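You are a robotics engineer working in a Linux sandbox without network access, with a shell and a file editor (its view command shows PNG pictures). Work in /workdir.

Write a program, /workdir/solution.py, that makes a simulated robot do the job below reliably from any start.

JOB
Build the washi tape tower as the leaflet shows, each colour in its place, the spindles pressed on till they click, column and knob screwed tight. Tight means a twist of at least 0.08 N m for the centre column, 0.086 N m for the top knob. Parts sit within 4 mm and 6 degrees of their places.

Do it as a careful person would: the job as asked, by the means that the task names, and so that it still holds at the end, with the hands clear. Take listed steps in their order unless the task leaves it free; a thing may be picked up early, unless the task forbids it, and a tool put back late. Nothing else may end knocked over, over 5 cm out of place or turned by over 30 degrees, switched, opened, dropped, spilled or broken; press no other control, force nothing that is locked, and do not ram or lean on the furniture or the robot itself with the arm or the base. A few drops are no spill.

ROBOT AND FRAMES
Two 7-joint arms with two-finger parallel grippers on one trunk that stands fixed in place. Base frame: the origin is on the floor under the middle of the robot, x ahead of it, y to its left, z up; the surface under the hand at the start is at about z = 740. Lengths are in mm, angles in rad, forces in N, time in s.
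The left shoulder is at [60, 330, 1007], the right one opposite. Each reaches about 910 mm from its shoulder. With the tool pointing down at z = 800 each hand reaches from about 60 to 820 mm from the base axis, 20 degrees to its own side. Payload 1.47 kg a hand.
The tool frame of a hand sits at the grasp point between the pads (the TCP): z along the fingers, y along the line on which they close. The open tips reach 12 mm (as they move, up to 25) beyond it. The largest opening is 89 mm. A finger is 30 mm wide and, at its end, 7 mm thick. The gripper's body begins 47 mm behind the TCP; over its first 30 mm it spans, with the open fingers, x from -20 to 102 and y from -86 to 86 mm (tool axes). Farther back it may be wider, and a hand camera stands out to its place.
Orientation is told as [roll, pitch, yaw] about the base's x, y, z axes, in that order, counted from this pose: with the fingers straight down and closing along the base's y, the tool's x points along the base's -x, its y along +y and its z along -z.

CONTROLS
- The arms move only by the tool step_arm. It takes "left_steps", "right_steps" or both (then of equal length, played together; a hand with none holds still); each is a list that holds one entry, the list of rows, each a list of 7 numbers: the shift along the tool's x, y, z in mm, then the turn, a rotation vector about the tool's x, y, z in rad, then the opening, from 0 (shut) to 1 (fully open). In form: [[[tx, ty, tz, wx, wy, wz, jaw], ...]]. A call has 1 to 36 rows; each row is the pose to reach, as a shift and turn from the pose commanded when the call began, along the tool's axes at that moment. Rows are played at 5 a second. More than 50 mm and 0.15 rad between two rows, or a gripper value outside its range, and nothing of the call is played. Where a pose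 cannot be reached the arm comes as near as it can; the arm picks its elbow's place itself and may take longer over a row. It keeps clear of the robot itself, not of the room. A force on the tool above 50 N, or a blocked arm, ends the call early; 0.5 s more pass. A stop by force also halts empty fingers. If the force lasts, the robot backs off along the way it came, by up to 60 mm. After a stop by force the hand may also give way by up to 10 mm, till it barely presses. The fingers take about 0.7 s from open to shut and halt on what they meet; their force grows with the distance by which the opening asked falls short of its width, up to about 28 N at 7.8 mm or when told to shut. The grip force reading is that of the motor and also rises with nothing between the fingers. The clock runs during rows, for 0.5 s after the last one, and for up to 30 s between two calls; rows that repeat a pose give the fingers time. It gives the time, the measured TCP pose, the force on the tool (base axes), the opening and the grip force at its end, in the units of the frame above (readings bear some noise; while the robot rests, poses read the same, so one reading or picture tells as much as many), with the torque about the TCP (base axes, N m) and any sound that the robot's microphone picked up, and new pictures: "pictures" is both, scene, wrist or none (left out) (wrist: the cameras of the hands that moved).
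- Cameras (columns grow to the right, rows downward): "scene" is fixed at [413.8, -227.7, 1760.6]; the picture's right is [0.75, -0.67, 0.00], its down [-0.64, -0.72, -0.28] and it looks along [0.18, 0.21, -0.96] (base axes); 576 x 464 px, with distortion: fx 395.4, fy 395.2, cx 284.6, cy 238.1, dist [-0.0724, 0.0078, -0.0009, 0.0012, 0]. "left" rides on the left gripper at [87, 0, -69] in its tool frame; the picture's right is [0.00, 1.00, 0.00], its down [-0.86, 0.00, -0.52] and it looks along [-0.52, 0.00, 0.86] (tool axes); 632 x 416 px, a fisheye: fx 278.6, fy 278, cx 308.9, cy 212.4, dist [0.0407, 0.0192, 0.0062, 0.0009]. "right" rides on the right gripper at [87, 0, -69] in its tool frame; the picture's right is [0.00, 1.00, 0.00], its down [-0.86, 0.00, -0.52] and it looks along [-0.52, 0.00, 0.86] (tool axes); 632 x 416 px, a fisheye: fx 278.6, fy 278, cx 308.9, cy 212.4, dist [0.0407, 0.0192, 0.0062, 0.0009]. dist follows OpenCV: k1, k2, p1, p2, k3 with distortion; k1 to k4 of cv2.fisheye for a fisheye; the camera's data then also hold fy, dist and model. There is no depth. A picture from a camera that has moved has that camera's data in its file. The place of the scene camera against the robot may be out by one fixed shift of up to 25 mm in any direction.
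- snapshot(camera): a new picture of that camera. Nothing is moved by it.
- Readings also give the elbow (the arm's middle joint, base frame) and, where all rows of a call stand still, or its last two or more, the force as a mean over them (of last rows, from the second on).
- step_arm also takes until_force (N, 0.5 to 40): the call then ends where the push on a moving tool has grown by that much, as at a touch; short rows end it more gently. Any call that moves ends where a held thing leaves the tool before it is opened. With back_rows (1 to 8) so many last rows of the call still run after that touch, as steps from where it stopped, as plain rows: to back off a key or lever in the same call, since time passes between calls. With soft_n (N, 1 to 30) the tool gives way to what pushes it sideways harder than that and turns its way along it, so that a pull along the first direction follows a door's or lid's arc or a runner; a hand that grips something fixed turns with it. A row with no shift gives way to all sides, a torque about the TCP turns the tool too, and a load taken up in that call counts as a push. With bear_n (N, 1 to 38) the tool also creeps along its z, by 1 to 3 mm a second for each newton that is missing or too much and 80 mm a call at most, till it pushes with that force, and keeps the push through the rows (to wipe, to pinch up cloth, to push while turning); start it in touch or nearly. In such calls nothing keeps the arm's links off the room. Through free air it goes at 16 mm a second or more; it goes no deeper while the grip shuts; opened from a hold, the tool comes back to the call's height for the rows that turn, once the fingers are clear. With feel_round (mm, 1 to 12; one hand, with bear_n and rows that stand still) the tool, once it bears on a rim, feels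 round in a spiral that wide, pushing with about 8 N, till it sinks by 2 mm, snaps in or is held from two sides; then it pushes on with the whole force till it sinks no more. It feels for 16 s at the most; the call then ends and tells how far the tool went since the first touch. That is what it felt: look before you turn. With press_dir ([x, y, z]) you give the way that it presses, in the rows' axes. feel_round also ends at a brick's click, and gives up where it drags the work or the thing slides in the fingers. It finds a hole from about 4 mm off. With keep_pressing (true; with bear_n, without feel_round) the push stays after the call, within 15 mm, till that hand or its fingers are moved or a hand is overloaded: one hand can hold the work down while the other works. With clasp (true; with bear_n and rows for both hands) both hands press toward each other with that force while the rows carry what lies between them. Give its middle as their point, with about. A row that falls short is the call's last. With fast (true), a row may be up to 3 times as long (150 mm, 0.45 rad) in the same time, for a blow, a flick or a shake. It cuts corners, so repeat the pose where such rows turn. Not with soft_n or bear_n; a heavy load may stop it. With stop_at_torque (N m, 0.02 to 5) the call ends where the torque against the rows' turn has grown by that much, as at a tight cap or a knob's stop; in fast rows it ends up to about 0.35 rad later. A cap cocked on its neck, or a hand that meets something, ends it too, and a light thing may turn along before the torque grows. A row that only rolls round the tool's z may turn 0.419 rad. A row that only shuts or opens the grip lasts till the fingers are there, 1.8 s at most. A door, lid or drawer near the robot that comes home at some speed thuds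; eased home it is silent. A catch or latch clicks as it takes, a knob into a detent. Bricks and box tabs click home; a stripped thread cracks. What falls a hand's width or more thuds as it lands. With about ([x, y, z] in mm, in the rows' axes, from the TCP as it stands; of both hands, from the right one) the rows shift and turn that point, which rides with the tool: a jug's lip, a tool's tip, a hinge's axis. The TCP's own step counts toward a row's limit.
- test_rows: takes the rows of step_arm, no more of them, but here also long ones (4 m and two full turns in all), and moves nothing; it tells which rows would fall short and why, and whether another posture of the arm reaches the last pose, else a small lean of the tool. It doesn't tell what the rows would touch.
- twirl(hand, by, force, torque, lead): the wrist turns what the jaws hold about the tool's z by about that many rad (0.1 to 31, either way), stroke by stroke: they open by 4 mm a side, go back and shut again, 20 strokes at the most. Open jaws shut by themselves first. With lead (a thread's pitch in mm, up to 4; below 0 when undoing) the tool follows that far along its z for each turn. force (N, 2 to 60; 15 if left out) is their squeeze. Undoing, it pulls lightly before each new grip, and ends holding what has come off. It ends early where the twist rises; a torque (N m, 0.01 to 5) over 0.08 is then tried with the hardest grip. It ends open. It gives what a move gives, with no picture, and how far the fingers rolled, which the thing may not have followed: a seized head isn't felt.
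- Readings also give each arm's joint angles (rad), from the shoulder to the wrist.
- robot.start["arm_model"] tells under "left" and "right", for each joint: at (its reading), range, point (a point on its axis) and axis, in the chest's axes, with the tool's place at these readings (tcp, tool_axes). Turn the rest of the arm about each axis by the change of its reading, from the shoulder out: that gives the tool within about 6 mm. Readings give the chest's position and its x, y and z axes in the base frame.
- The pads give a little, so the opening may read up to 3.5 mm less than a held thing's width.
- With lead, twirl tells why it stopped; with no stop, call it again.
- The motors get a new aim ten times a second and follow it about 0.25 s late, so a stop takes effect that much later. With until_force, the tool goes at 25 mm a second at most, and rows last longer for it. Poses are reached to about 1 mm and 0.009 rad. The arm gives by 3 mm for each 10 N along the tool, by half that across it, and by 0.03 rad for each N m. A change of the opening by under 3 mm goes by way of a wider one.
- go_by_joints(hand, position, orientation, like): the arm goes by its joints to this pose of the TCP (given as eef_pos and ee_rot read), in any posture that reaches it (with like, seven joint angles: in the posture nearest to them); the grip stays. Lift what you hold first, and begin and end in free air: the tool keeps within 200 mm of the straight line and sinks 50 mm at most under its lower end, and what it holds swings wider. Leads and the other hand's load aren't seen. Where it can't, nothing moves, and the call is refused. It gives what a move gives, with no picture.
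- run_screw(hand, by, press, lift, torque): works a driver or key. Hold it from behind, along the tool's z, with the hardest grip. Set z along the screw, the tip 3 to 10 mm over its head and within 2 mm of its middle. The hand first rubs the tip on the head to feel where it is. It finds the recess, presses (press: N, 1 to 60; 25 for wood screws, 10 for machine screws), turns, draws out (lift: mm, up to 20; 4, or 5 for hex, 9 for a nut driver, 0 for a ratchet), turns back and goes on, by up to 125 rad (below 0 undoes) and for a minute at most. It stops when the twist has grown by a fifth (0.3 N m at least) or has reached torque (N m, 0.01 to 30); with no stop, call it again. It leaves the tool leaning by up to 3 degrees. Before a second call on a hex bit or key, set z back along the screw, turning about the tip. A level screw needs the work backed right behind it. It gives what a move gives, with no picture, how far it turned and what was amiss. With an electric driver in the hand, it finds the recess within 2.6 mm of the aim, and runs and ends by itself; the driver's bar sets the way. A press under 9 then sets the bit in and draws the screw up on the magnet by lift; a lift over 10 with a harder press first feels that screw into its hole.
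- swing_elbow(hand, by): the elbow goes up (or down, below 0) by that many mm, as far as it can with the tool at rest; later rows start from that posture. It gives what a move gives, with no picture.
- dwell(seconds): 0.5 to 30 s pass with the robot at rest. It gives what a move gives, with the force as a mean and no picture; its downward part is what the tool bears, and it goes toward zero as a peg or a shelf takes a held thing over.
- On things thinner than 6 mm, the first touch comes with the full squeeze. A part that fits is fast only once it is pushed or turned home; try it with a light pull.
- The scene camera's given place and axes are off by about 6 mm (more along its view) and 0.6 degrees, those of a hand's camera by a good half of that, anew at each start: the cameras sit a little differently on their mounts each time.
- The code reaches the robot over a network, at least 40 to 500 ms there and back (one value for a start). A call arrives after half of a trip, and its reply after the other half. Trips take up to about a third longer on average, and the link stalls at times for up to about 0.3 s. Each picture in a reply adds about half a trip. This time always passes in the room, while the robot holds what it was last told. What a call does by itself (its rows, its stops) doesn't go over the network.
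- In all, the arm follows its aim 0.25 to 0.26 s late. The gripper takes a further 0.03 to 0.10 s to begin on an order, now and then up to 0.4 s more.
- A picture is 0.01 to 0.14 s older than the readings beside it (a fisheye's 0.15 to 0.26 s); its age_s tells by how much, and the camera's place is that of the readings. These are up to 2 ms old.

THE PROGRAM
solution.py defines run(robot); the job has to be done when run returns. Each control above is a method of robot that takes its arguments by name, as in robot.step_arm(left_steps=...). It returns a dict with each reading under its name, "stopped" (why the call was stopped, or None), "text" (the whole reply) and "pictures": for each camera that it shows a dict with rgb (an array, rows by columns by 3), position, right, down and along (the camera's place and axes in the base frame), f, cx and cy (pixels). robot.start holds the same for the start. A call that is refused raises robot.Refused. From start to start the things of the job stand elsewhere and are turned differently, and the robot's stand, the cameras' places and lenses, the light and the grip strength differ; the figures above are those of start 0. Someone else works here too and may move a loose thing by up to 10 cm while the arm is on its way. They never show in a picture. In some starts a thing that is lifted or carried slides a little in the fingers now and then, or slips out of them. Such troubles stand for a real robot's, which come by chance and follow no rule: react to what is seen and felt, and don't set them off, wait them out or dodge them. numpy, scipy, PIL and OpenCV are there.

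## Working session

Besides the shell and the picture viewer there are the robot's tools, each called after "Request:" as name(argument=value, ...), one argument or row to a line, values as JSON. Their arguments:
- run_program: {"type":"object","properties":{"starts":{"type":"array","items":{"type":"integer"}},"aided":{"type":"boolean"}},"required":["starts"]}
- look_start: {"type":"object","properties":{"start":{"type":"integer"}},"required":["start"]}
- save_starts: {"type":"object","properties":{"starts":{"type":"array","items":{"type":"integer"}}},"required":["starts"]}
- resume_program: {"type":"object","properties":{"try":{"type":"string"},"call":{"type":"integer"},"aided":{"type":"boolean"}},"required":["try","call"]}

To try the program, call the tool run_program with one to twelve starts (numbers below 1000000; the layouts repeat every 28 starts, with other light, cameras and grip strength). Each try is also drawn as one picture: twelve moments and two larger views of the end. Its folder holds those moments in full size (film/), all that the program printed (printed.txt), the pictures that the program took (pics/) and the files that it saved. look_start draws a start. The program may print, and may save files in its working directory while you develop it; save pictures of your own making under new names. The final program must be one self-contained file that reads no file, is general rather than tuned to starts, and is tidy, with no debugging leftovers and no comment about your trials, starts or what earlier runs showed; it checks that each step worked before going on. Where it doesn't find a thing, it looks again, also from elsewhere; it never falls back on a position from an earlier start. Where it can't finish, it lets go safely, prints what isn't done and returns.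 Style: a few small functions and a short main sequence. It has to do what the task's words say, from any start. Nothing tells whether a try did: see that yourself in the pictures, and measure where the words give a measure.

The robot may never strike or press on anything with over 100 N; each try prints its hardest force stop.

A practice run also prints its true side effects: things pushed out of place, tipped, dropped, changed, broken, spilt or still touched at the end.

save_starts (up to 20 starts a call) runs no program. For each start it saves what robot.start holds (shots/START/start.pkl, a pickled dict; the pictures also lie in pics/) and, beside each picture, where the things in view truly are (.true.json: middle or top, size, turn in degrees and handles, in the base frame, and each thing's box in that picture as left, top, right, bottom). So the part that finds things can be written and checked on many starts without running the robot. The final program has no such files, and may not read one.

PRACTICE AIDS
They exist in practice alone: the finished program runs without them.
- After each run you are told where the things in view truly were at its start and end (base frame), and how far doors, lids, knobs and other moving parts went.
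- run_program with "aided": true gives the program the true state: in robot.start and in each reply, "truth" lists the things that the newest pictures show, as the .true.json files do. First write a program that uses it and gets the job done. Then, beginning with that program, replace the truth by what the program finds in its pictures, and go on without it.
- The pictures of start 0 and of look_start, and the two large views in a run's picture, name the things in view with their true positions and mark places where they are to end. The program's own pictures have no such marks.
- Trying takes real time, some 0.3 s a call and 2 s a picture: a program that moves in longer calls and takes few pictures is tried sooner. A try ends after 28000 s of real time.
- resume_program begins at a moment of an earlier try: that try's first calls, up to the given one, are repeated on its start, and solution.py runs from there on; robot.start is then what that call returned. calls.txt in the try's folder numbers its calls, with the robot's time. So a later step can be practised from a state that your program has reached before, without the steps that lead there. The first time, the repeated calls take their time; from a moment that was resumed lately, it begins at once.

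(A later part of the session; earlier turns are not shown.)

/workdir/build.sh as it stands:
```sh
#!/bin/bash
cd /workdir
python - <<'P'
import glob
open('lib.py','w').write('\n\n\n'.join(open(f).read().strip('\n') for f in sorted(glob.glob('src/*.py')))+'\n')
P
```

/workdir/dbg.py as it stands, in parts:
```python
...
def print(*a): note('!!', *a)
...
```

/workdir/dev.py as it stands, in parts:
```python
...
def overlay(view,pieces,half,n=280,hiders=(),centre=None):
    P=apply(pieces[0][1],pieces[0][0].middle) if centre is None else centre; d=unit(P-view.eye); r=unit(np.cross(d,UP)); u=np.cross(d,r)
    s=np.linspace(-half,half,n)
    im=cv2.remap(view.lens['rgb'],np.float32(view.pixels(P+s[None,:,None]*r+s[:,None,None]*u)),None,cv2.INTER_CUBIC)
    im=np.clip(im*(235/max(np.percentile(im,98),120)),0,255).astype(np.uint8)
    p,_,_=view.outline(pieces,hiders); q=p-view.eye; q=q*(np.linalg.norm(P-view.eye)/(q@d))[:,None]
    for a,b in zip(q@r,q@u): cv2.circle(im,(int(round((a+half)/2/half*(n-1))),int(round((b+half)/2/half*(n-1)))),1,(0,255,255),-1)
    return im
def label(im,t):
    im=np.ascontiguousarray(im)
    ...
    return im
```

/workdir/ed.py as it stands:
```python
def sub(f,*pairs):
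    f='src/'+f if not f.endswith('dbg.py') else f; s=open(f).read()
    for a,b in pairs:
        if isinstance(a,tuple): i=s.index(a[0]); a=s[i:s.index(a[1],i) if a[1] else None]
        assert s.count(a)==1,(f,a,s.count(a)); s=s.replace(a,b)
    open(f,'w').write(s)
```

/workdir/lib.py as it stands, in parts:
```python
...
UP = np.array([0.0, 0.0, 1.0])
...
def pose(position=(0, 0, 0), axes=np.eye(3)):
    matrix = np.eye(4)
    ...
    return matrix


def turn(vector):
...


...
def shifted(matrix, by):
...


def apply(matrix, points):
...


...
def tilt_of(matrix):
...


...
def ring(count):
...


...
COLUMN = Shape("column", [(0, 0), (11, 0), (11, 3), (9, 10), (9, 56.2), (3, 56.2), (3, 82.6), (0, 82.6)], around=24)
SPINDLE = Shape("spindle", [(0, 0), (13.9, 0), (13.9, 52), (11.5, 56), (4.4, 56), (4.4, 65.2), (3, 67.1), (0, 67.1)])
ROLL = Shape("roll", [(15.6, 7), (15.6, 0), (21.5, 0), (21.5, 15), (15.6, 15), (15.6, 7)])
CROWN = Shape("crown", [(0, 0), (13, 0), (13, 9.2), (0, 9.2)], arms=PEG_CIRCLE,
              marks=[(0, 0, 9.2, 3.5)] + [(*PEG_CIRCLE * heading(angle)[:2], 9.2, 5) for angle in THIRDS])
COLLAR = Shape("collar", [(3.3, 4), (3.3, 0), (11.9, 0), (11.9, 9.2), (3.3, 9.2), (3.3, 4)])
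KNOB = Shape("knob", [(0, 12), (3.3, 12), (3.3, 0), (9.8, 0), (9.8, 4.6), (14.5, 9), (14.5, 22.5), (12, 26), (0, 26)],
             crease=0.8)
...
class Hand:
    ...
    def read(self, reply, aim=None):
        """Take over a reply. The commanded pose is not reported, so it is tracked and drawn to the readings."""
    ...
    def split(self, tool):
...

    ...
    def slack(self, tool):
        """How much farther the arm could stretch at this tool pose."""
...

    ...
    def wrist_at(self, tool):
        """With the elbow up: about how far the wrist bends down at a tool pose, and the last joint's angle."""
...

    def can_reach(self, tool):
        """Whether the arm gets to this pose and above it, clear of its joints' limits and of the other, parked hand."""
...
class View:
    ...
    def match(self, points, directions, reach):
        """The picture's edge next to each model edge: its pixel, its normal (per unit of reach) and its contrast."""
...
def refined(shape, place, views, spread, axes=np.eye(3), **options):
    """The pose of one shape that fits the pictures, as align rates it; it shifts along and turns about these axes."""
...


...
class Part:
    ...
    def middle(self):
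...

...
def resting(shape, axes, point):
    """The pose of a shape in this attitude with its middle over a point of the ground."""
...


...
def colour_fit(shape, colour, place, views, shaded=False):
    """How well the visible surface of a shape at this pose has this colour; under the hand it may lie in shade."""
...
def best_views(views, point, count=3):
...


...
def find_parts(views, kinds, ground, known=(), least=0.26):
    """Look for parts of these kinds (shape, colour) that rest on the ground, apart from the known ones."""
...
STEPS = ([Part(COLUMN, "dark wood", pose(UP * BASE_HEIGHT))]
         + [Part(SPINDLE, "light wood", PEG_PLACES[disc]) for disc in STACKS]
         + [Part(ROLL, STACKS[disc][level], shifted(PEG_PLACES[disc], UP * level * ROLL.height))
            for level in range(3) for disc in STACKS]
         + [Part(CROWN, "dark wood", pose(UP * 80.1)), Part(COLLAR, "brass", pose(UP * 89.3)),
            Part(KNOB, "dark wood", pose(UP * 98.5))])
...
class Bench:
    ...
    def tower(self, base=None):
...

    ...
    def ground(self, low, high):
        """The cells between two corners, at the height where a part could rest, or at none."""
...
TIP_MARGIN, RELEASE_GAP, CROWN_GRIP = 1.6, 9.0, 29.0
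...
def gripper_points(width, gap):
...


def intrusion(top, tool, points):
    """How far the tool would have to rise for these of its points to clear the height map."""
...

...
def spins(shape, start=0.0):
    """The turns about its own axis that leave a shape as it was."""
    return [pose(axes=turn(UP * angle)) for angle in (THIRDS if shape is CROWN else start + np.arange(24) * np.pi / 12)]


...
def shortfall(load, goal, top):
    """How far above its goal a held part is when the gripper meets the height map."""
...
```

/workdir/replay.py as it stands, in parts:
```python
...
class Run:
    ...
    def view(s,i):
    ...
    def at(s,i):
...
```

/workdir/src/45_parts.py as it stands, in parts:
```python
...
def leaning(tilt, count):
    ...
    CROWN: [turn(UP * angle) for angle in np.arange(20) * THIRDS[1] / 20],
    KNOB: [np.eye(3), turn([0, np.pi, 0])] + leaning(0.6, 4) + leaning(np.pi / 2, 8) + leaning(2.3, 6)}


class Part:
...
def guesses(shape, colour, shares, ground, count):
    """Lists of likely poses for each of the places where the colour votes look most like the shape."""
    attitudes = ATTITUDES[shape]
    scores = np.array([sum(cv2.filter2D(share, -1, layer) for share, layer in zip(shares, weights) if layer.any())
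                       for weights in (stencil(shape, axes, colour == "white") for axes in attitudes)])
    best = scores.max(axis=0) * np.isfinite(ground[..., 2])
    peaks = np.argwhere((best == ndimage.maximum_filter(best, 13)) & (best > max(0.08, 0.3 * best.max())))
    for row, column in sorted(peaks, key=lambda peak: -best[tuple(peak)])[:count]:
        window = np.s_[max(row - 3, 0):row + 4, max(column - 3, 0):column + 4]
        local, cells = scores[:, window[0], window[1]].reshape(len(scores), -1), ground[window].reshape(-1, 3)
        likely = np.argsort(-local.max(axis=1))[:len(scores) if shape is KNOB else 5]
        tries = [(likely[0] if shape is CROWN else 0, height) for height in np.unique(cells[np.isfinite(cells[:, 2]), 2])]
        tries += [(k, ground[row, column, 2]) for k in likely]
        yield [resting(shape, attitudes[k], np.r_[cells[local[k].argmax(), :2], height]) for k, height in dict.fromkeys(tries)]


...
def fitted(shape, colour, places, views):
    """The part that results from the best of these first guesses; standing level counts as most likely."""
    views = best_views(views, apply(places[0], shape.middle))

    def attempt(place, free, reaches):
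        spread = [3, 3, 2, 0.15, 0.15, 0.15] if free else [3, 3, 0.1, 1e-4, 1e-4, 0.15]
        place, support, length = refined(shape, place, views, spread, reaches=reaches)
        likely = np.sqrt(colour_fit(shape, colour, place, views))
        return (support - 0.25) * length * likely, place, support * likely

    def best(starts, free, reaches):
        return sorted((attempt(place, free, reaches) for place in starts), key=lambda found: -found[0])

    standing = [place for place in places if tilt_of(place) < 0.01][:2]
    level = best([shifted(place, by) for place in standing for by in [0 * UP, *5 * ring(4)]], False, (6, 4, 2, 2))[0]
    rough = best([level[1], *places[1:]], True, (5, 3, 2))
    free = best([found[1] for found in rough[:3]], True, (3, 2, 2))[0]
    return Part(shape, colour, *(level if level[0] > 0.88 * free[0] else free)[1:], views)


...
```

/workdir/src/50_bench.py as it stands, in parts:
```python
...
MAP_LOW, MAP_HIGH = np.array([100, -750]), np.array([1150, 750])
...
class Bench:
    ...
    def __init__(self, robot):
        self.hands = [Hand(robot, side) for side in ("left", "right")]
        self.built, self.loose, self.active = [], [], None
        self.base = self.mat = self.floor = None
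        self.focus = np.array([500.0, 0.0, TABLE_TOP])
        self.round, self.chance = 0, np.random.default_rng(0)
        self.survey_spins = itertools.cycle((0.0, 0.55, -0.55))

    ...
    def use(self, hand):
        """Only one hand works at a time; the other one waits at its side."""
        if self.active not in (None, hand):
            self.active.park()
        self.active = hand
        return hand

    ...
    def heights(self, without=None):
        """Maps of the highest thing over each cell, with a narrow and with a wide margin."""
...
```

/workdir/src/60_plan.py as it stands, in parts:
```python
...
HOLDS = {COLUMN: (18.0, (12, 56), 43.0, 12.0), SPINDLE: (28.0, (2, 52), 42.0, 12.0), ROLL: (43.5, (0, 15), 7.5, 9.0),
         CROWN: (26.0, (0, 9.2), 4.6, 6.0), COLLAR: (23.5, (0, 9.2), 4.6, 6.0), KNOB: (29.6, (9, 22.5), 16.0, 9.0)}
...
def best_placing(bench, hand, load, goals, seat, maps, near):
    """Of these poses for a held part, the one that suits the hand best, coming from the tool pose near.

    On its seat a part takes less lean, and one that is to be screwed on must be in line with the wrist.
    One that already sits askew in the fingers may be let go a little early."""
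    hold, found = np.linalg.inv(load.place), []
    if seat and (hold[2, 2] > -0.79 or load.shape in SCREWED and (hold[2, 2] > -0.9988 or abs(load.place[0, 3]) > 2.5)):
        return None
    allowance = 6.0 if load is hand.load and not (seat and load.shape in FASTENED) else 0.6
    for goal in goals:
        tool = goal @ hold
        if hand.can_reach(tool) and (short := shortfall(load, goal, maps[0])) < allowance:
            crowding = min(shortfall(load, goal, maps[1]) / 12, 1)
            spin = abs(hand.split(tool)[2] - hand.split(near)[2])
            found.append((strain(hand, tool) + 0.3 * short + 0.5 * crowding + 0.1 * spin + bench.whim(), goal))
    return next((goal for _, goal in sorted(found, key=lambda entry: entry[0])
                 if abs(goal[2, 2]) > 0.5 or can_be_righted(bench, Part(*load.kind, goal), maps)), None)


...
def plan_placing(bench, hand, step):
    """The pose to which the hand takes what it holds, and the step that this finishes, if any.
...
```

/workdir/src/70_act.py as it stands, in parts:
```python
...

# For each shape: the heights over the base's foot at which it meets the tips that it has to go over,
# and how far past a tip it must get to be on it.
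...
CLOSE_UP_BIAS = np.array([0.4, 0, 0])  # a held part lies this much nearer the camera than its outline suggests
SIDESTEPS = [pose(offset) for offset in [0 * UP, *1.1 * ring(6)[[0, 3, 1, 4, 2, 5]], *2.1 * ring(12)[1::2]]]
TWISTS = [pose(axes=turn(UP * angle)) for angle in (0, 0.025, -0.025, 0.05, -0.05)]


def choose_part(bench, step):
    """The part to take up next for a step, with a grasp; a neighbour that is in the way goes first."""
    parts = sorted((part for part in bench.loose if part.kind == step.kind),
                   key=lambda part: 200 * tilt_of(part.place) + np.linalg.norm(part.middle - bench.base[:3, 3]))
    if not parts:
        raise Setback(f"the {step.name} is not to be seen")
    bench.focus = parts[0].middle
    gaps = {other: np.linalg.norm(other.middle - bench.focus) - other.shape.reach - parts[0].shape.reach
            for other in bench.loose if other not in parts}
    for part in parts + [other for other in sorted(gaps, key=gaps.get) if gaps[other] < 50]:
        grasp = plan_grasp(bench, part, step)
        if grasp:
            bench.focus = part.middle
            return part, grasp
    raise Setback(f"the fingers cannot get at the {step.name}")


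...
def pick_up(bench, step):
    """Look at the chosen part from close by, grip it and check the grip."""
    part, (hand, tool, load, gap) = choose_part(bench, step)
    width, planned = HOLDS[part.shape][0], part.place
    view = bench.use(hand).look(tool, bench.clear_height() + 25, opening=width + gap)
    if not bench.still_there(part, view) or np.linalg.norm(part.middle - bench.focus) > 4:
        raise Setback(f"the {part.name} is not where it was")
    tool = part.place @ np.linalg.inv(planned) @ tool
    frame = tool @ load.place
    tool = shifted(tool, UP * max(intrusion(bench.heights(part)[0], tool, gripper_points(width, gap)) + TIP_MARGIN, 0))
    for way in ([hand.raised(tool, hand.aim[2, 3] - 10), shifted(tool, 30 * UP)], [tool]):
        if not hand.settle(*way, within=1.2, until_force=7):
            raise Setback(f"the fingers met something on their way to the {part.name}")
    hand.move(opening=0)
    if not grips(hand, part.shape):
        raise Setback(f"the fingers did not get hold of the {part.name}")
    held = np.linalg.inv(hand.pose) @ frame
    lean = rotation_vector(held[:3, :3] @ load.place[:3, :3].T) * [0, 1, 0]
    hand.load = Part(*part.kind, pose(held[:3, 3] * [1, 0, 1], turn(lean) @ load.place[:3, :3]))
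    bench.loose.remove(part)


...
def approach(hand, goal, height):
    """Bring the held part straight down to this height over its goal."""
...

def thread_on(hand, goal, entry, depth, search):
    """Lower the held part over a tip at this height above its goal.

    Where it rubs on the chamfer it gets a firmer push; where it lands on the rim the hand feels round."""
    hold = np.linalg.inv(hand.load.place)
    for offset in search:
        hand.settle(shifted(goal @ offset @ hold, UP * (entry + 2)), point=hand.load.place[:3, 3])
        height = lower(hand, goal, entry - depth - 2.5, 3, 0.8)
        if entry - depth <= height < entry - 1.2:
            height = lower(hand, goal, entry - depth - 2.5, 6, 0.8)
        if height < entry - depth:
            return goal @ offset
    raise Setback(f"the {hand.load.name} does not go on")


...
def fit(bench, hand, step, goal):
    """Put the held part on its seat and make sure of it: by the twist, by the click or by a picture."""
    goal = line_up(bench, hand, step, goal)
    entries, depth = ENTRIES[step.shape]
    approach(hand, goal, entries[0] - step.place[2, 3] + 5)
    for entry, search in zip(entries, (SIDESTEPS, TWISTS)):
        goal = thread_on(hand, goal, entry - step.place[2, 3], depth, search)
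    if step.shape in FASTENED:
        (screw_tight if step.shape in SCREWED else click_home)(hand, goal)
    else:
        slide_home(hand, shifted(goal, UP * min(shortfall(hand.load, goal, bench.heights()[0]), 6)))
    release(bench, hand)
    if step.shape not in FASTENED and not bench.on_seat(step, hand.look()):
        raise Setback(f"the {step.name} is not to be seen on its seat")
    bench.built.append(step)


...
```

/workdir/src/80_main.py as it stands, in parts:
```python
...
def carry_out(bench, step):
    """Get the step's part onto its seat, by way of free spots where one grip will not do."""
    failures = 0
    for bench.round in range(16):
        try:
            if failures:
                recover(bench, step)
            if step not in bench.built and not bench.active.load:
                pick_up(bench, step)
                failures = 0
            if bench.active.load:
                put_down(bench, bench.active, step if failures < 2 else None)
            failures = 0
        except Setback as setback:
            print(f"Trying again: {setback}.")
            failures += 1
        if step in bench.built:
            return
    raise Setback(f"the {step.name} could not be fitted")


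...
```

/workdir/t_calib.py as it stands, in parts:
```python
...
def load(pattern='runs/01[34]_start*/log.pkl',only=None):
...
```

```bash
cd /workdir && python - <<'E'
import pickle,numpy as np
for s in range(28):
    st=pickle.load(open(f'shots/{s}/start.pkl','rb'))
    print(s,st['left_eef_pos'],st['right_eef_pos'],np.round(st['left_ee_rot'],2),np.round(st['right_ee_rot'],2),st['left_elbow'],st['right_elbow'])
E
for s in 12 14 15 16 20 22; do echo S$s; grep -v '^      #' runs/022_start$s/trace.txt | grep -B1 -A3 'did not get hold' | cut -c1-150; done
python - <<'E'
import glob,re,numpy as np
for d in sorted(glob.glob('/workdir/runs/02[02]_start*')):
    for l in open(d+'/trace.txt'):
        m=re.search(r'F \[(.*?)\]',l)
        if m and l.startswith('      #'):
            F=np.array(eval(m.group(1)))
            if np.linalg.norm(F)>16 or np.hypot(*F[:2])>8: print(d[-11:],l.strip()[:110])
E
```

```text
0 [409.0, 216.7, 1034.3] [436.4, -153.9, 1028.5] [0. 0. 0.] [0. 0. 0.] [16.3, 383.2, 1295.7] [90.3, -404.4, 1290.5]
1 [461.7, 268.9, 999.4] [438.8, -147.5, 1057.1] [ 0. -0.  0.] [ 0. -0.  0.] [88.7, 477.3, 1261.4] [93.8, -400.8, 1295.1]
2 [368.8, 131.8, 1082.2] [426.9, -179.0, 1050.2] [0. 0. 0.] [ 0. -0.  0.] [43.7, 408.3, 1295.5] [88.8, -437.7, 1282.3]
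3 [410.6, 213.5, 1038.9] [381.1, -90.8, 1083.9] [ 0. -0.  0.] [0. 0. 0.] [80.1, 482.0, 1260.9] [47.1, -359.1, 1303.9]
4 [467.0, 259.4, 1013.6] [443.2, -132.9, 1048.9] [ 0. -0.  0.] [0. 0. 0.] [93.6, 470.2, 1268.0] [76.2, -349.3, 1305.2]
5 [378.7, 99.9, 1087.4] [407.8, -219.1, 1045.2] [0. 0. 0.] [ 0. -0.  0.] [45.6, 365.1, 1303.7] [68.5, -478.7, 1265.4]
6 [411.8, 211.3, 1054.7] [382.2, -84.9, 1062.4] [ 0. -0.  0.] [0. 0. 0.] [81.0, 480.2, 1265.9] [49.1, -348.6, 1306.4]
7 [411.1, 212.4, 1076.0] [435.4, -157.2, 1008.4] [0. 0. 0.] [0. 0. 0.] [13.5, 379.4, 1299.0] [92.4, -409.3, 1294.9]
8 [442.8, 134.1, 1061.6] [407.7, -219.0, 1092.6] [0. 0. 0.] [0. 0. 0.] [75.2, 350.8, 1306.4] [69.1, -470.5, 1270.5]
9 [412.1, 210.6, 1055.6] [371.5, -123.9, 1098.4] [0. 0. 0.] [0. 0. 0.] [20.4, 380.3, 1297.7] [41.8, -393.7, 1297.2]
10 [427.6, 176.6, 1060.0] [358.2, -158.4, 1097.7] [0. 0. 0.] [0. 0. 0.] [44.6, 362.0, 1305.3] [34.6, -431.9, 1288.0]
11 [446.8, 121.0, 1042.4] [405.2, -223.3, 1040.4] [0. 0. 0.] [0. 0. 0.] [78.6, 338.2, 1304.4] [67.2, -483.5, 1262.7]
12 [472.0, 288.8, 1006.3] [495.5, -84.0, 1024.2] [0. 0. 0.] [0. 0. 0.] [70.0, 433.5, 1288.1] [124.8, -297.9, 1293.5]
13 [374.9, 113.2, 1101.4] [403.4, -226.6, 1085.1] [0. 0. 0.] [0. 0. 0.] [39.4, 374.7, 1302.0] [65.6, -478.9, 1266.8]
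14 [402.3, 228.7, 1085.7] [371.6, -123.4, 1078.0] [0. 0. 0.] [0. 0. 0.] [8.4, 388.5, 1296.9] [44.7, -397.0, 1293.5]
15 [473.1, 248.1, 1019.5] [376.4, -108.4, 1071.5] [ 0. -0.  0.] [0. 0. 0.] [101.6, 458.8, 1272.1] [38.6, -367.4, 1301.2]
16 [367.7, 134.9, 1088.7] [374.9, -113.0, 1087.3] [0. 0. 0.] [0. 0. 0.] [40.6, 406.4, 1292.1] [35.0, -371.7, 1296.8]
17 [463.0, 260.9, 1053.6] [429.0, -174.2, 1056.8] [0. 0. 0.] [ 0. -0.  0.] [68.1, 422.5, 1289.2] [90.0, -432.8, 1284.1]
18 [421.4, 190.9, 1080.3] [418.8, -196.7, 1057.4] [0. 0. 0.] [ 0. -0.  0.] [34.7, 368.3, 1300.0] [80.8, -456.4, 1275.1]
19 [398.8, 234.9, 1093.2] [386.5, -64.9, 1062.7] [ 0. -0.  0.] [0. 0. 0.] [78.1, 500.0, 1246.7] [55.9, -332.3, 1303.3]
20 [440.5, 142.1, 1062.0] [430.0, -171.3, 1004.3] [0. 0. 0.] [0. 0. 0.] [67.4, 349.7, 1303.3] [89.5, -428.4, 1286.7]
21 [411.9, 211.0, 1085.1] [443.9, -130.4, 1050.5] [ 0. -0.  0.] [0. 0. 0.] [85.4, 477.8, 1265.6] [77.0, -343.7, 1302.5]
22 [407.5, 219.4, 1052.0] [366.2, -138.4, 1078.7] [0. 0. 0.] [0. 0. 0.] [14.3, 383.3, 1298.3] [40.3, -410.6, 1294.8]
23 [427.4, 177.5, 1059.5] [409.4, -215.7, 1023.4] [0. 0. 0.] [0. 0. 0.] [40.6, 362.1, 1299.7] [67.5, -477.9, 1269.7]
24 [400.9, 369.9, 1033.0] [460.6, -43.8, 1013.5] [0. 0. 0.] [0. 0. 0.] [-5.5, 494.4, 1246.3] [112.7, -290.6, 1297.6]
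25 [412.9, 209.0, 1068.5] [423.4, -187.2, 1021.9] [0. 0. 0.] [0. 0. 0.] [19.1, 377.7, 1296.9] [83.4, -446.4, 1280.1]
26 [424.9, 182.8, 1032.4] [451.7, -101.3, 993.2] [ 0. -0.  0.] [0. 0. 0.] [63.0, 409.1, 1293.6] [88.4, -315.8, 1302.2]
27 [456.7, 276.6, 1003.1] [382.9, -82.4, 1099.2] [ 0.  0. -0.] [0. 0. 0.] [44.7, 170.8, 1253.7] [48.0, -345.4, 1302.7]
S12
 pick #294 v59 knob l [401.  -1. 753.] q0.62 d0.8 err[0.5 0.5 1. ] tilt0/0 lean0
!! Trying again: the fingers did not get hold of the knob.
 found 1 of 1 v60 knob[424.  47.]q0.51t0
 pick #311 v63 knob l [424.  47. 753.] q0.59 d0.3 err[ 0.2 -0.1  1. ] tilt0/0 lean0
  load #316 v64 knob w29.2 su0.73/0.81/0.82 d[0.4 0.1 0. ] r-0.0 
S14
 pick #294 v56 collar l [358. 167. 745.] q0.77 d0.6 err[-0.  -0.   0.6] tilt0/0 lean0
!! Trying again: the fingers did not get hold of the collar.
 found 1 of 1 v57 collar[363.  90.]q0.66t0
 pick #308 v60 collar l [363.  90. 745.] q0.77 d0.4 err[-0.2  0.1  0.6] tilt0/0 lean0
  load #315 v61 collar w23.8 su0.89/0.91/0.92 d[ 0.   0.2 -0. ] r-0.0 err[ 0.3  0.2 -0.1] tilt0/0
S15
 pick #278 v53 crown r [ 732. -276.  754.] q0.52 d0.1 err[-0.3  0.1  0.7] tilt0/0 lean0
!! Trying again: the fingers did not get hold of the crown.
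 found 1 of 1 v54 crown[ 676. -205.]q0.43t0
 pick #294 v57 crown r [ 677. -205.  754.] q0.55 d0.3 err[ 0.6 -0.5  0.6] tilt0/0 lean0
  load #300 v58 crown w26.2 su0.91/0.91/0.91 d[ 0.1  0.1 -0. ] r-0.0 err[0.6 0.4 0.4] tilt0/0
S16
 pick #296 v52 collar r [364.  79. 745.] q0.74 d0.2 err[ 0.6 -0.2  0.6] tilt0/0 lean0
!! Trying again: the fingers did not get hold of the collar.
 found 1 of 1 v53 collar[285. 112.]q0.60t0
 pick #313 v56 collar l [285. 112. 745.] q0.76 d0.2 err[0.4 0.2 0.6] tilt0/0 lean0
  load #321 v57 collar w23.6 su0.89/0.91/0.92 d[-0.4  0.1 -0. ] r-0.0 err[-0.1 -0.1 -0.6] tilt0/0
S20
 pick #320 v57 knob r [528. -69. 762.] q0.68 d0.4  lean0
!! Trying again: the fingers did not get hold of the knob.
  tower su0.64 d[0.3 0.1] r0.2 err[ 0.2 -0.4 -0. ] tilt0/0
 found 1 of 1 v58 knob[577. -22.]q0.43t0
 pick #337 v61 knob r [578. -22. 762.] q0.64 d0.2  lean0
S22
 pick #343 v61 knob r [ 391. -238.  753.] q0.63 d0.3  lean0
!! Trying again: the fingers did not get hold of the knob.
 found 1 of 1 v62 knob[ 296. -261.]q0.66t6
 pick #359 v65 knob r [ 297. -261.  752.] q0.58 d0.8  lean7
  load #367 v66 knob w29.5 su0.62/0.66/0.84 d[ 0.3 -0.  -0. ] r-0.0 
/020_start5 #117 t380 l 5 uf [582.4, -139.2, 825.3] w 27.7 F [-9.1, 5.1, 11.1] j [ 0.7  1.   0.1  0.9 -0.1  1.2  0.2] left
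022_start24 #5 t15 l 9  [494.6, 104.6, 997.2] w 83.7 F [38.4, 6.2, -9.7] j [ 0.2 -0.1  0.3  2.1  0.   0.9  0. ]
```

View /workdir/runs/022_start24/film.png

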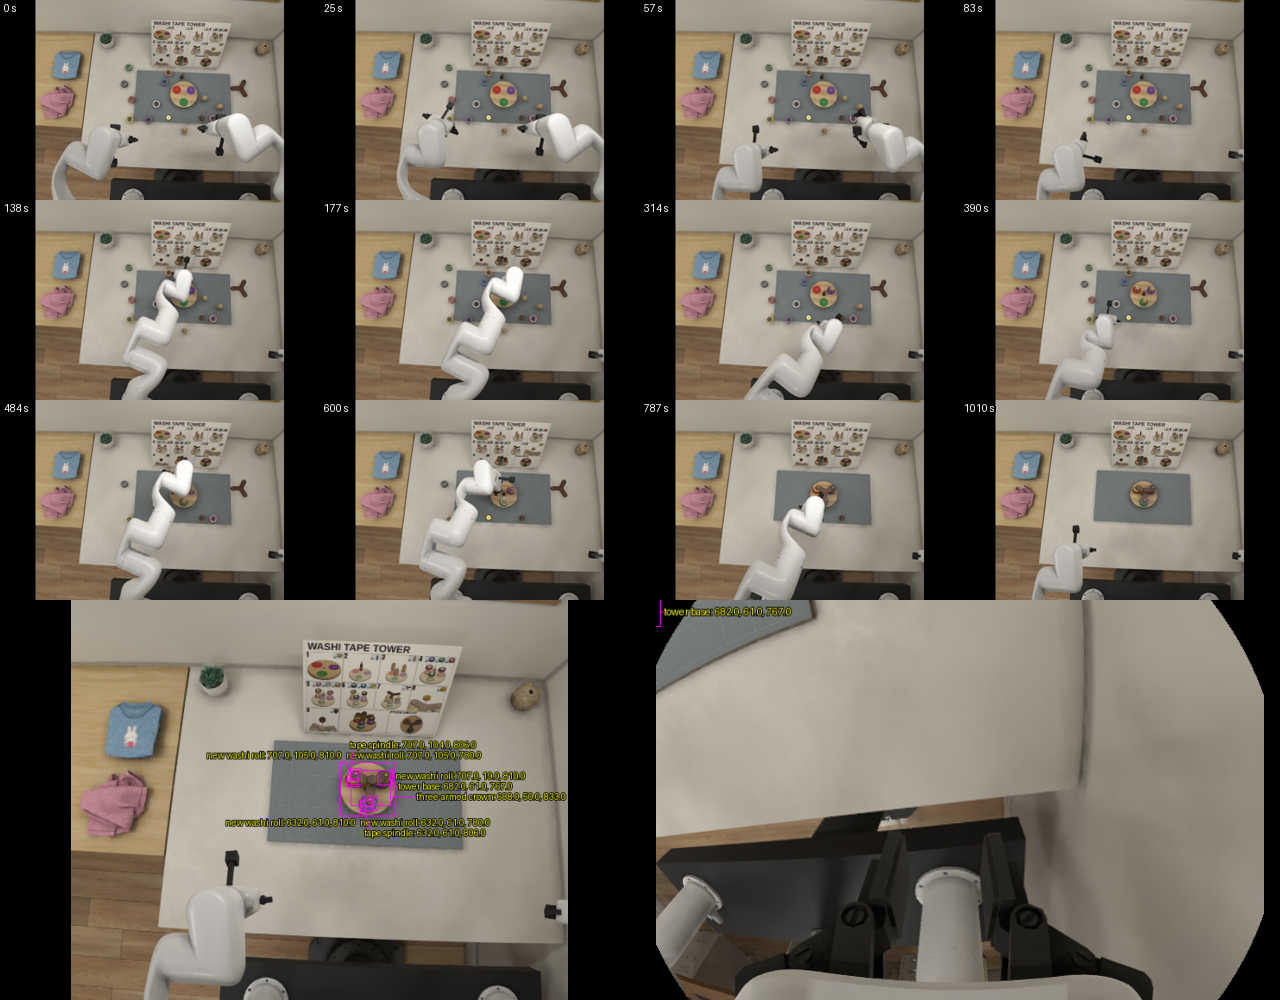

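```bash
cd /workdir && python - <<'E'
from replay import *
r=Run('022_start23'); ims=[]
for i,ref in ((63,63),(64,67),(65,67),(66,67),(67,67),(73,73),(74,97),(75,97),(76,97),(85,85),(86,97),(97,97)):
    b=r.at(ref); k=[p for p in b.loose if p.shape is KNOB][0]; v=r.view(i)
    ims.append(label(overlay(v,[k.piece],38),f'v{i} t{np.degrees(tilt_of(k.place)):.0f}'))
cv2.imwrite('view/k23.png',np.vstack([np.hstack(ims[:4]),np.hstack(ims[4:8]),np.hstack(ims[8:])])[...,::-1])
E
sed -n 476,484p runs/022_start23/trace.txt | cut -c1-140
```

```text
STEP knob #358 cpu62
      #359 t839 r 11  [786.8, -111.5, 895.8] w 47.7 F [0.4, 0.4, 0.1] j [ 0.4  0.7 -0.1  1.5 -0.2  0.4  0.4]
 pick #359 v63 knob r [ 793. -111.  755.] q0.39 d0.8  lean35
      #360 t843 r 3 uf [785.0, -110.9, 819.5] w 47.7 F [0.0, 1.2, 0.7] j [ 0.5  0.9 -0.2  1.5 -0.2  0.1  0.5]
      #361 t844 r 1 uf [785.8, -111.2, 820.5] w 47.7 F [-0.3, 0.3, 0.0] j [ 0.5  0.9 -0.2  1.5 -0.2  0.1  0.5]
      #362 t846 r 1 uf [787.2, -111.5, 790.3] w 47.7 F [-0.1, 0.3, -0.7] j [ 0.5  0.9 -0.2  1.5 -0.2  0.1  0.5]
      #363 t847 r 1  [787.8, -110.7, 796.4] w 0.0 F [-1.7, -0.7, 6.4] j [ 0.5  0.9 -0.2  1.5 -0.2  0.1  0.5]
!! Trying again: the fingers did not get hold of the knob.
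      #364 t849 r 1  [787.4, -110.3, 797.1] w 7.9 F [0.1, 1.1, 0.9] j [ 0.5  0.9 -0.2  1.5 -0.2  0.1  0.5]
```

View /workdir/view/k23.png

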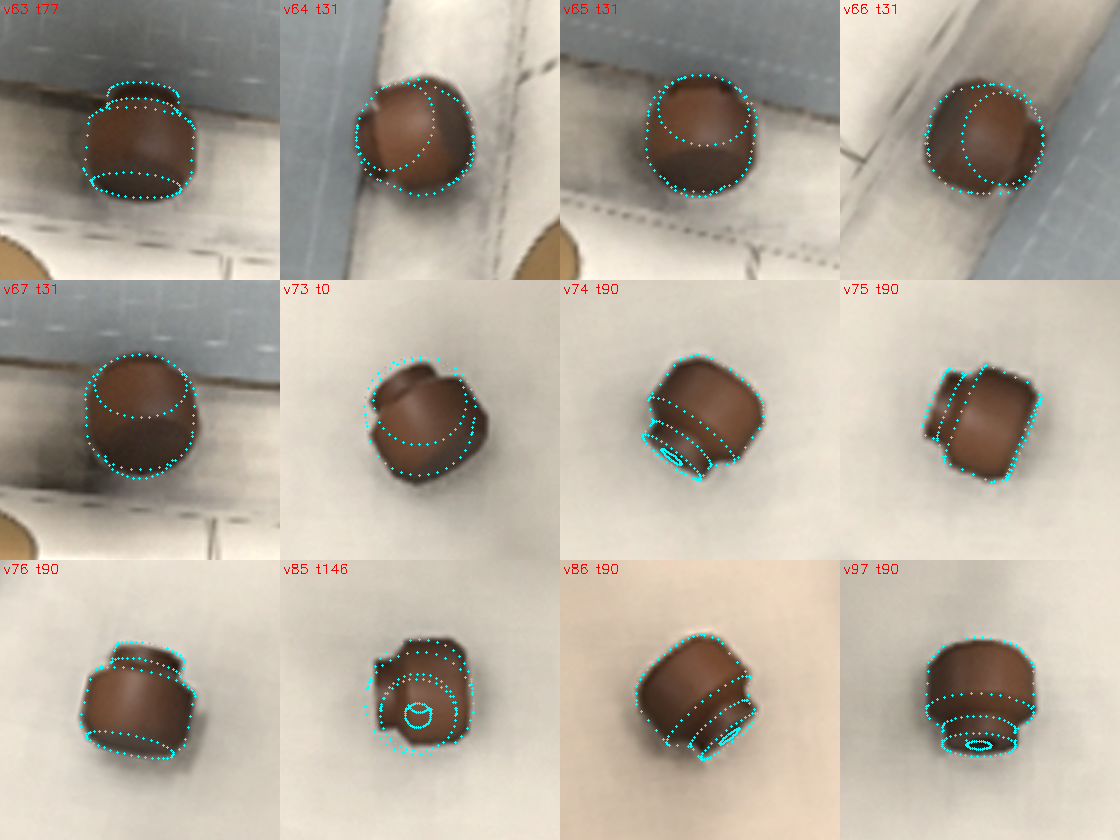

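```bash
cd /workdir && cat > t_k7.py <<'E'
from replay import *
r=Run('022_start23')
def rate(place,V):
    place,su,L=refined(KNOB,place,V,[3,3,2,.15,.15,.15],reaches=(3,2,2)); c=np.sqrt(colour_fit(KNOB,'dark wood',place,V))
    return f't{np.degrees(tilt_of(place)):.0f} su{su:.2f} L{L:.0f} c{c:.2f} score{(su-.25)*L*c:.0f} q{su*c:.2f} {apply(place,KNOB.middle).round(1)}'
for first,ref in ((64,63),(74,97),(86,97),(77,97)):
    V=[r.view(i) for i in range(first,first+(8 if first==77 else 3))]
    k=[p for p in r.at(ref).loose if p.shape is KNOB][0]; b=r.at(first)
    V3=best_views(V,k.middle)
    if first==64:
        print(max((rate(resting(KNOB,k.place[:3,:3],np.array([797+dx,-105+dy,740.])),V3) for dx in(-2,0,2) for dy in (-2,0,2)),key=lambda s:float(s.split('score')[1].split()[0])))
    else: print(rate(k.place,V3))
    t=time.time(); F=find_parts(V,[(KNOB,'dark wood')],b.ground(k.middle[:2]-170,k.middle[:2]+170),b.tower(),0.1)
    print('   found',[rate(p.place,V3) for p in F],round(time.time()-t,1))
E
python t_k7.py
```

```text
t66 su0.64 L728 c0.81 score227 q0.51 [ 795.  -105.3  753.7]
   found ['t31 su0.51 L607 c0.85 score136 q0.43 [ 796.8 -105.2  751.9]'] 1.9
t92 su0.63 L703 c0.74 score199 q0.47 [399.4   1.1 753.9]
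   found ['t128 su0.41 L816 c0.75 score99 q0.31 [399.2   1.9 754.4]'] 1.0
t93 su0.63 L767 c0.78 score226 q0.49 [399.3   1.5 754. ]
   found ['t92 su0.40 L739 c0.84 score93 q0.33 [397.6   2.4 754.6]'] 1.0
t92 su0.63 L752 c0.80 score226 q0.50 [399.4   1.7 755.4]
   found ['t147 su0.43 L930 c0.83 score138 q0.36 [402.4   2.2 760. ]'] 1.4
```

```bash
cd /workdir && python - <<'E'
from ed import sub
sub('45_parts.py',
 ('''    KNOB: [np.eye(3), turn([0, np.pi, 0])] + leaning(0.6, 4) + leaning(np.pi / 2, 8) + leaning(2.3, 6)}
''','''    KNOB: [np.eye(3), turn([0, np.pi, 0])] + leaning(0.6, 4) + leaning(np.pi / 2, 8)}
ALL_ROUND = [axes for tilt in np.arange(7) * np.pi / 6 for axes in leaning(tilt, int(1 + 15 * np.sin(tilt)))]
'''),
 ('[:len(scores) if shape is KNOB else 5]','[:5]'),
 ('''    free = best([found[1] for found in rough[:3]], True, (3, 2, 2))[0]
''','''    if shape is KNOB:  # so nearly round that its colour tells little of its attitude
        middle = apply(rough[0][1], shape.middle)
        rough = rough[:1] + best([pose(middle - axes @ shape.middle, axes) for axes in ALL_ROUND], True, (5, 3, 2))
    free = best([found[1] for found in rough[:4]], True, (3, 2, 2))[0]
'''))
sub('50_bench.py',
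 ('self.built, self.loose, self.active = [], [], None','self.built, self.loose, self.active = [], [], self.hands[1]'),
 ('if self.active not in (None, hand):','if self.active is not hand:'))
sub('70_act.py',
 (('# For each shape: the heights over','def choose_part('),
'''SIDESTEPS = [pose(offset) for offset in [0 * UP, *1.1 * ring(6)[[0, 3, 1, 4, 2, 5]], *2.1 * ring(12)[1::2]]]
TWISTS = [pose(axes=turn(UP * angle)) for angle in (0, 0.025, -0.025, 0.05, -0.05)]
# For each shape, the tips that it has to go over: their height above the base's foot, how far past them
# it must get to be on, how the hand feels for them, and with what push.
ENTRIES = {COLUMN: [(36.0, 5.0, SIDESTEPS, 3)], SPINDLE: [(36.0, 5.0, SIDESTEPS, 3)], ROLL: [(80.0, 7.0, SIDESTEPS, 3)],
           CROWN: [(106.6, 4.0, SIDESTEPS, 3), (91.3, 4.0, TWISTS, 6)],
           COLLAR: [(106.6, 4.0, SIDESTEPS, 3)], KNOB: [(106.6, 1.9, SIDESTEPS, 3)]}
CLOSE_UP_BIAS = np.array([0.4, 0, 0])  # a held part lies this much nearer the camera than its outline suggests


'''),
 ('''    tool = shifted(tool, UP * max(intrusion(bench.heights(part)[0], tool, gripper_points(width, gap)) + TIP_MARGIN, 0))
''','''    rise = intrusion(bench.heights(part)[0], tool, gripper_points(width, gap)) + TIP_MARGIN
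    tool = shifted(tool, UP * np.clip(rise, 0, 3))
'''),
 ('def thread_on(hand, goal, entry, depth, search):','def thread_on(hand, goal, entry, depth, search, force):'),
 ('entry - depth - 2.5, 3, 0.8)','entry - depth - 2.5, force, 0.8)'),
 ('entry - depth - 2.5, 6, 0.8)','entry - depth - 2.5, force + 3, 0.8)'),
 ('''    entries, depth = ENTRIES[step.shape]
    approach(hand, goal, entries[0] - step.place[2, 3] + 5)
    for entry, search in zip(entries, (SIDESTEPS, TWISTS)):
        goal = thread_on(hand, goal, entry - step.place[2, 3], depth, search)
''','''    approach(hand, goal, ENTRIES[step.shape][0][0] - step.place[2, 3] + 5)
    for entry, *manner in ENTRIES[step.shape]:
        goal = thread_on(hand, goal, entry - step.place[2, 3], *manner)
'''))
sub('80_main.py',('range(16)','range(24)'))
E
./build.sh; python t_k7.py; cat > t_k8.py <<'E'
from replay import *
for d in sorted(glob.glob('runs/02[02]_start*')):
    r=Run(d[5:]); b=r.at(14); V=[r.view(k) for k in range(8)] if 'start24' not in d else None
    if V is None: continue
    o=[p for p in b.loose if p.shape is KNOB][0]; others=[p for p in b.loose if p is not o]; t=time.time()
    F=find_parts(V,[o.kind],b.ground(MAP_LOW,MAP_HIGH),b.tower()+others)
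    print(d[5:],[f'q{p.quality:.2f} d{np.linalg.norm(o.middle-p.middle):.1f} t{np.degrees(tilt_of(p.place)):.0f}/{np.degrees(tilt_of(o.place)):.0f}' for p in F],'%.0fs'%(time.time()-t),flush=True)
E
python t_k8.py
```

```text
t66 su0.64 L728 c0.81 score227 q0.51 [ 795.  -105.3  753.7]
   found ['t64 su0.67 L722 c0.81 score244 q0.54 [ 794.9 -105.3  753.8]'] 3.5
t92 su0.63 L703 c0.74 score199 q0.47 [399.4   1.1 753.9]
   found ['t93 su0.64 L745 c0.74 score217 q0.48 [399.3   1.  753.8]'] 1.9
t93 su0.63 L767 c0.78 score226 q0.49 [399.3   1.5 754. ]
   found ['t93 su0.62 L759 c0.78 score222 q0.49 [399.3   1.5 753.8]'] 1.9
t92 su0.63 L752 c0.80 score226 q0.50 [399.4   1.7 755.4]
   found ['t90 su0.63 L746 c0.81 score229 q0.51 [399.6   2.1 756.1]'] 2.3
020_start0 ['q0.62 d0.1 t0/0'] 7s
020_start10 ['q0.65 d0.0 t0/0'] 6s
020_start11 ['q0.54 d0.1 t0/0'] 5s
020_start12 ['q0.56 d0.1 t0/0'] 7s
020_start2 ['q0.62 d0.3 t13/23'] 6s
020_start21 ['q0.60 d0.1 t0/0'] 6s
020_start23 ['q0.52 d1.2 t69/77'] 7s
020_start4 ['q0.58 d0.2 t122/122'] 7s
020_start5 ['q0.54 d0.1 t0/0'] 8s
020_start6 ['q0.59 d0.2 t128/127'] 5s
020_start7 ['q0.57 d0.2 t0/1'] 6s
020_start8 ['q0.53 d0.1 t0/0'] 11s
022_start12 ['q0.59 d0.0 t0/0'] 13s
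022_start13 ['q0.55 d0.0 t0/0'] 17s
022_start14 ['q0.59 d0.0 t0/0'] 13s
022_start15 ['q0.64 d0.0 t0/0'] 10s
022_start16 ['q0.56 d0.0 t0/0'] 12s
022_start17 ['q0.50 d0.0 t0/0'] 9s
022_start18 ['q0.60 d0.0 t0/0'] 10s
022_start19 ['q0.53 d0.0 t0/0'] 12s
022_start20 ['q0.60 d0.0 t0/0'] 12s
022_start22 ['q0.70 d0.0 t0/0'] 8s
022_start23 ['q0.53 d1.4 t69/77'] 10s
```

```bash
cd /workdir && python - <<'E'
from replay import *
for name,i in (('022_start14',23),('020_start23',34)):
    r=Run(name); b=r.at(i); h=b.active; step=STEPS[len(b.built)]
    for base in (b.base,r.L[i+1]['base']):
        b.base=base; maps=b.heights()
        goal=min((b.base@step.place@s for s in spins(ROLL)),key=lambda g:np.abs((g@np.linalg.inv(h.load.place))[:3,:3]-h.pose[:3,:3]).sum())
        tool=goal@np.linalg.inv(h.load.place)
        print(name,h.can_reach(tool),shortfall(h.load,goal,maps[0]),shortfall(h.load,goal,maps[1]),h.slack(tool),h.wrist_at(tool),h.split(tool)[2])
E
```

```text
022_start14 True 0 54.80894335496225 77.96693531736946 (np.float64(0.8286609982084783), np.float64(-0.656018850880099)) -0.6541088615759487
022_start14 True 10.881999048646662 54.80890702928377 77.31874496614296 (np.float64(0.8297336638626133), np.float64(-0.6548466198996884)) -0.6529454104303585
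020_start23 True 0 55.52056468047567 76.42176456346988 (np.float64(0.833842857688625), np.float64(-0.653965894737508)) -0.6571695435631755
020_start23 True 11.344561857169879 55.52056804054621 76.08023014778576 (np.float64(0.8344042203946531), np.float64(-0.6515972777987566)) -0.6547876982365732
```

```bash
cd /workdir && python - <<'E'
from ed import sub
sub('60_plan.py',
 ('''            crowding = min(shortfall(load, goal, maps[1]) / 12, 1)
''','''            crowding = np.clip(intrusion(maps[1], tool, gripper_points(HOLDS[load.shape][0] + 12, 0)), 0, 12) / 12
'''))
E
./build.sh; sed -n 408,470p runs/022_start23/trace.txt | grep -v '^      #' | cut -c1-170; python - <<'E'
from replay import *
for name,i in (('022_start14',23),('020_start23',34)):
    r=Run(name); b=r.at(i); h=b.active; step=STEPS[len(b.built)]
    goal,seat=plan_placing(b,h,step); tool=goal@np.linalg.inv(h.load.place); maps=b.heights()
    print(h.split(tool)[2],intrusion(maps[1],tool,gripper_points(55.5,0)),[round(intrusion(maps[1],b.base@step.place@s@np.linalg.inv(h.load.place),gripper_points(55.5,0))) for s in spins(ROLL)])
r=Run('022_start23'); 
cv2.imwrite('view/c23.png',np.hstack([np.uint8(r.view(i).rgb) for i in (54,55)])[...,::-1])
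E
```

```text
!! Trying again: the right hand did not get across.
  tower su0.74 d[0.2 0. ] r-0.1 err[-0.1  0.4 -0.1] tilt0/0
 found 1 of 1 v54 crown[ 598. -183.]q0.62t0
 pick #320 v57 crown r [ 598. -182.  754.] q0.47 d0.6 err[ 0.3 -0.1  0.6] tilt0/0 lean0
  load #326 v58 crown w26.0 su0.83/0.92/0.92 d[ 0.  -0.1 -0.1] r-0.1 err[-0.2 -0.  -0.1] tilt0/0
  tower su0.55 d[-0.1  0. ] r-0.1 err[-0.2  0.5 -0.1] tilt0/0
   low #332 crown [-0.1 -0.3 20.9] F3 
   low #337 crown [-0.3  0.7  4.7] F3 
   low #338 crown [-0.3  0.5 -0.6] F4 
  seat #341 v59 crown r [632. -39. 834.] q0.53 d0.9 err[0.3 0.5 0.7] tilt0/0 lean0
STEP collar #341 cpu60
 pick #342 v60 collar r [414. -91. 745.] q0.66 d0.0 err[-0.3 -0.   0.6] tilt0/0 lean0
  load #348 v61 collar w23.6 su0.89/0.90/0.91 d[-0.  -0.1 -0. ] r-0.0 err[ 0.6 -0.1  0.7] tilt0/0
  tower su0.70 d[ 0.1 -0.2] r-0.1 err[-0.1  0.3 -0.1] tilt0/0
   low #354 collar [-0.2 -0.3 10.4] F3 
-1.4392503943346293 4.206342887452024 [80, 80, 70, 80, 80, 53, 11, 6, 4, 4, 11, 53, 80, 80, 80, 80, 80, 43, 11, 6, 4, 6, 11, 11]
-1.1806347111338247 6.814071903133026 [80, 80, 70, 80, 80, 54, 12, 7, 5, 7, 12, 44, 80, 80, 70, 80, 80, 54, 11, 7, 7, 7, 11, 11]
```

View /workdir/view/c23.png

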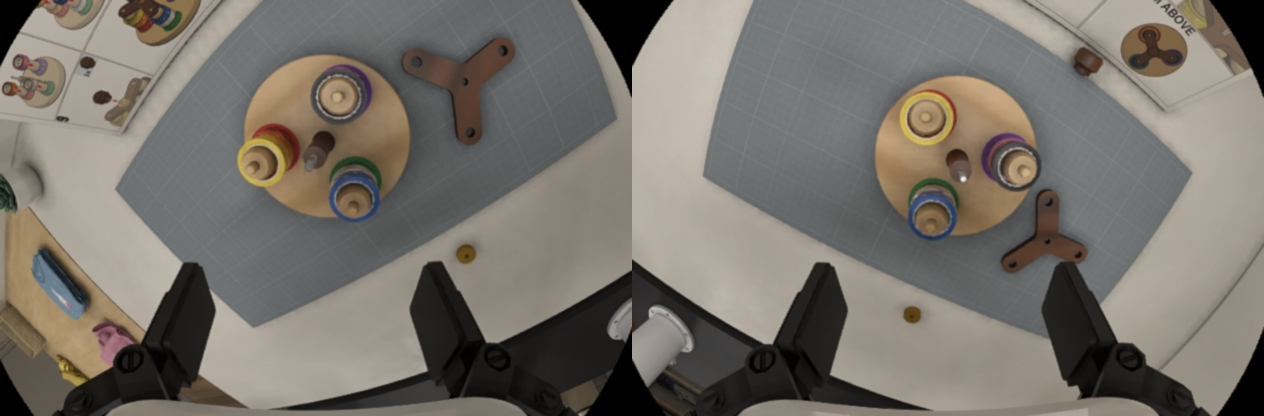

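```bash
cd /workdir && python - <<'E'
import glob,re,numpy as np
R={'column':[],'knob':[]}
for d in sorted(glob.glob('runs/02[02]_start*')):
    T=open(d+'/trace.txt').read().split('\n'); last=None
    for l in T:
        m=re.match(r'   low #\d+ (\w+) \[(.*?)\]',l)
        if m: last=(m.group(1),[float(x) for x in m.group(2).split()],'stop' in l)
        if ' twirl ' in l and last: R[last[0]].append((last[1][2],last[2])); last=None
for k,v in R.items(): print(k,sorted(x[0] for x in v),sum(x[1] for x in v),len(v))
E
grep -h twirl runs/022_start1[23]/trace.txt | cut -c1-330; grep -h "low.*knob" runs/022*/trace.txt | awk '{$2="";print}' | head -50
```

```text
column [2.0, 2.2, 2.2, 2.3, 2.4, 2.4, 2.4, 2.4, 2.6, 2.6, 2.6, 2.6, 2.6, 2.6, 2.6, 2.7, 2.7, 2.7, 2.7, 2.7, 2.8, 2.8, 2.9, 2.9] 22 24
knob [3.4, 3.4, 3.4, 3.5, 3.5, 3.6, 3.8, 4.2, 4.2, 4.7, 4.7, 4.7, 4.7, 4.8, 4.8, 4.9, 4.9, 5.0, 5.0, 5.4, 5.4, 5.5] 22 22
      #55 t221 l twirl  [650.1, 98.5, 828.9] w 27.0 F [-0.6, 0.1, 0.5] j [-0.1  0.8  0.6  1.4 -0.5  1.1 -2.8] fingers rolled: 18.675 strokes: 7
      #56 t240 l twirl  [649.8, 98.4, 829.4] w 26.5 F [0.1, -0.3, -0.7] j [ 0.3  0.7  0.1  1.4 -0.1  1.  -0.2] fingers rolled: 0.035 strokes: 2 stopped: the twist at the wrist rose to the torque asked for
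      #321 t853 l twirl  [649.8, 98.7, 883.0] w 44.7 F [0.1, -0.2, 0.3] j [-0.   0.7  0.6  1.4 -0.4  1.2 -2.8] fingers rolled: 18.85 strokes: 7
      #322 t914 l twirl  [648.4, 99.0, 881.8] w 44.7 F [-0.5, 0.2, -0.7] j [-0.1  0.7  0.6  1.4 -0.4  1.1 -2.8] fingers rolled: 15.708 strokes: 6
      #323 t947 l twirl  [649.8, 98.7, 881.8] w 44.7 F [-0.1, 0.6, -0.1] j [ 0.3  0.6  0.1  1.4 -0.1  1.1 -0.2] fingers rolled: 3.211 strokes: 4 stopped: the twist at the wrist rose to the torque asked for
      #42 t194 r twirl  [631.3, -89.1, 829.9] w 26.4 F [0.4, 0.7, 0.6] j [ 0.7  0.7 -0.4  1.5  0.3  1.   2.9] fingers rolled: 18.675 strokes: 7
      #43 t214 r twirl  [631.2, -89.2, 829.4] w 26.4 F [-0.1, -0.3, 0.0] j [ 0.3  0.7  0.1  1.5 -0.1  1.   0.2] fingers rolled: 0.035 strokes: 2 stopped: the twist at the wrist rose to the torque asked for
      #331 t843 r twirl  [632.6, -89.1, 882.3] w 44.4 F [-0.6, 0.4, 0.2] j [ 0.7  0.6 -0.4  1.5  0.3  1.1  2.9] fingers rolled: 18.326 strokes: 7
      #332 t903 r twirl  [631.9, -89.5, 879.9] w 44.4 F [0.1, -0.3, 0.2] j [ 0.7  0.6 -0.4  1.5  0.3  1.1  2.9] fingers rolled: 15.708 strokes: 6
      #333 t936 r twirl  [632.4, -89.4, 880.0] w 44.4 F [-0.8, 0.1, 0.0] j [ 0.3  0.6  0.2  1.4 -0.1  1.1 -0. ] fingers rolled: 4.084 strokes: 4 stopped: the twist at the wrist rose to the torque asked for
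low  knob [-253.2 -86.2 -107.5] F2.5 stop
low  knob [ 0.6 -0.1 5.4] F3 stop
low  knob [ 0.6 -0.2 5.4] F3 stop
low  knob [0.2 0.2 4.7] F3 stop
low  knob [0.2 0.2 4.7] F3 stop
low  knob [ 231.1 -38.5 -107.5] F2.5 stop
low  knob [-0.4 -0. 5. ] F3 stop
low  knob [-0.4 0.1 5. ] F3 stop
low  knob [1. 0.5 4.5] F3
low  knob [0.5 0.3 3.4] F3 stop
low  knob [0.1 0.1 4.3] F3 stop
low  knob [0.1 0.1 4.2] F3 stop
low  knob [-202.7 -70.4 -107.2] F2.5 stop
low  knob [-0.7 -0.1 3.4] F3
low  knob [-0.6 -0.1 3.4] F3 stop
low  knob [0.3 0.1 5. ] F3 stop
low  knob [0.3 0.1 5. ] F3 stop
low  knob [ 229.6 25.6 -106.8] F2.5 stop
low  knob [-0.7 0.3 4.7] F3 stop
low  knob [-0.6 0.3 4.7] F3 stop
low  knob [0. 1. 6.5] F3 stop
low  knob [-0.3 -0.1 4.2] F6
low  knob [-0.2 -0.1 4.2] F3 stop
low  knob [-0.5 -0.7 5.1] F3
low  knob [-0.2 0. 3.8] F3 stop
low  knob [ 232.1 -39.4 -107.1] F2.5 stop
low  knob [262.5 -30. -92.2] F2.5 stop
low  knob [ 251.1 -38.1 -106.6] F2.5 stop
low  knob [0.2 0. 4.9] F3 stop
low  knob [0.2 0.1 4.9] F3 stop
low  knob [-0.6 -0.2 4.7] F3 stop
low  knob [-0.7 -0.2 4.7] F3 stop
```

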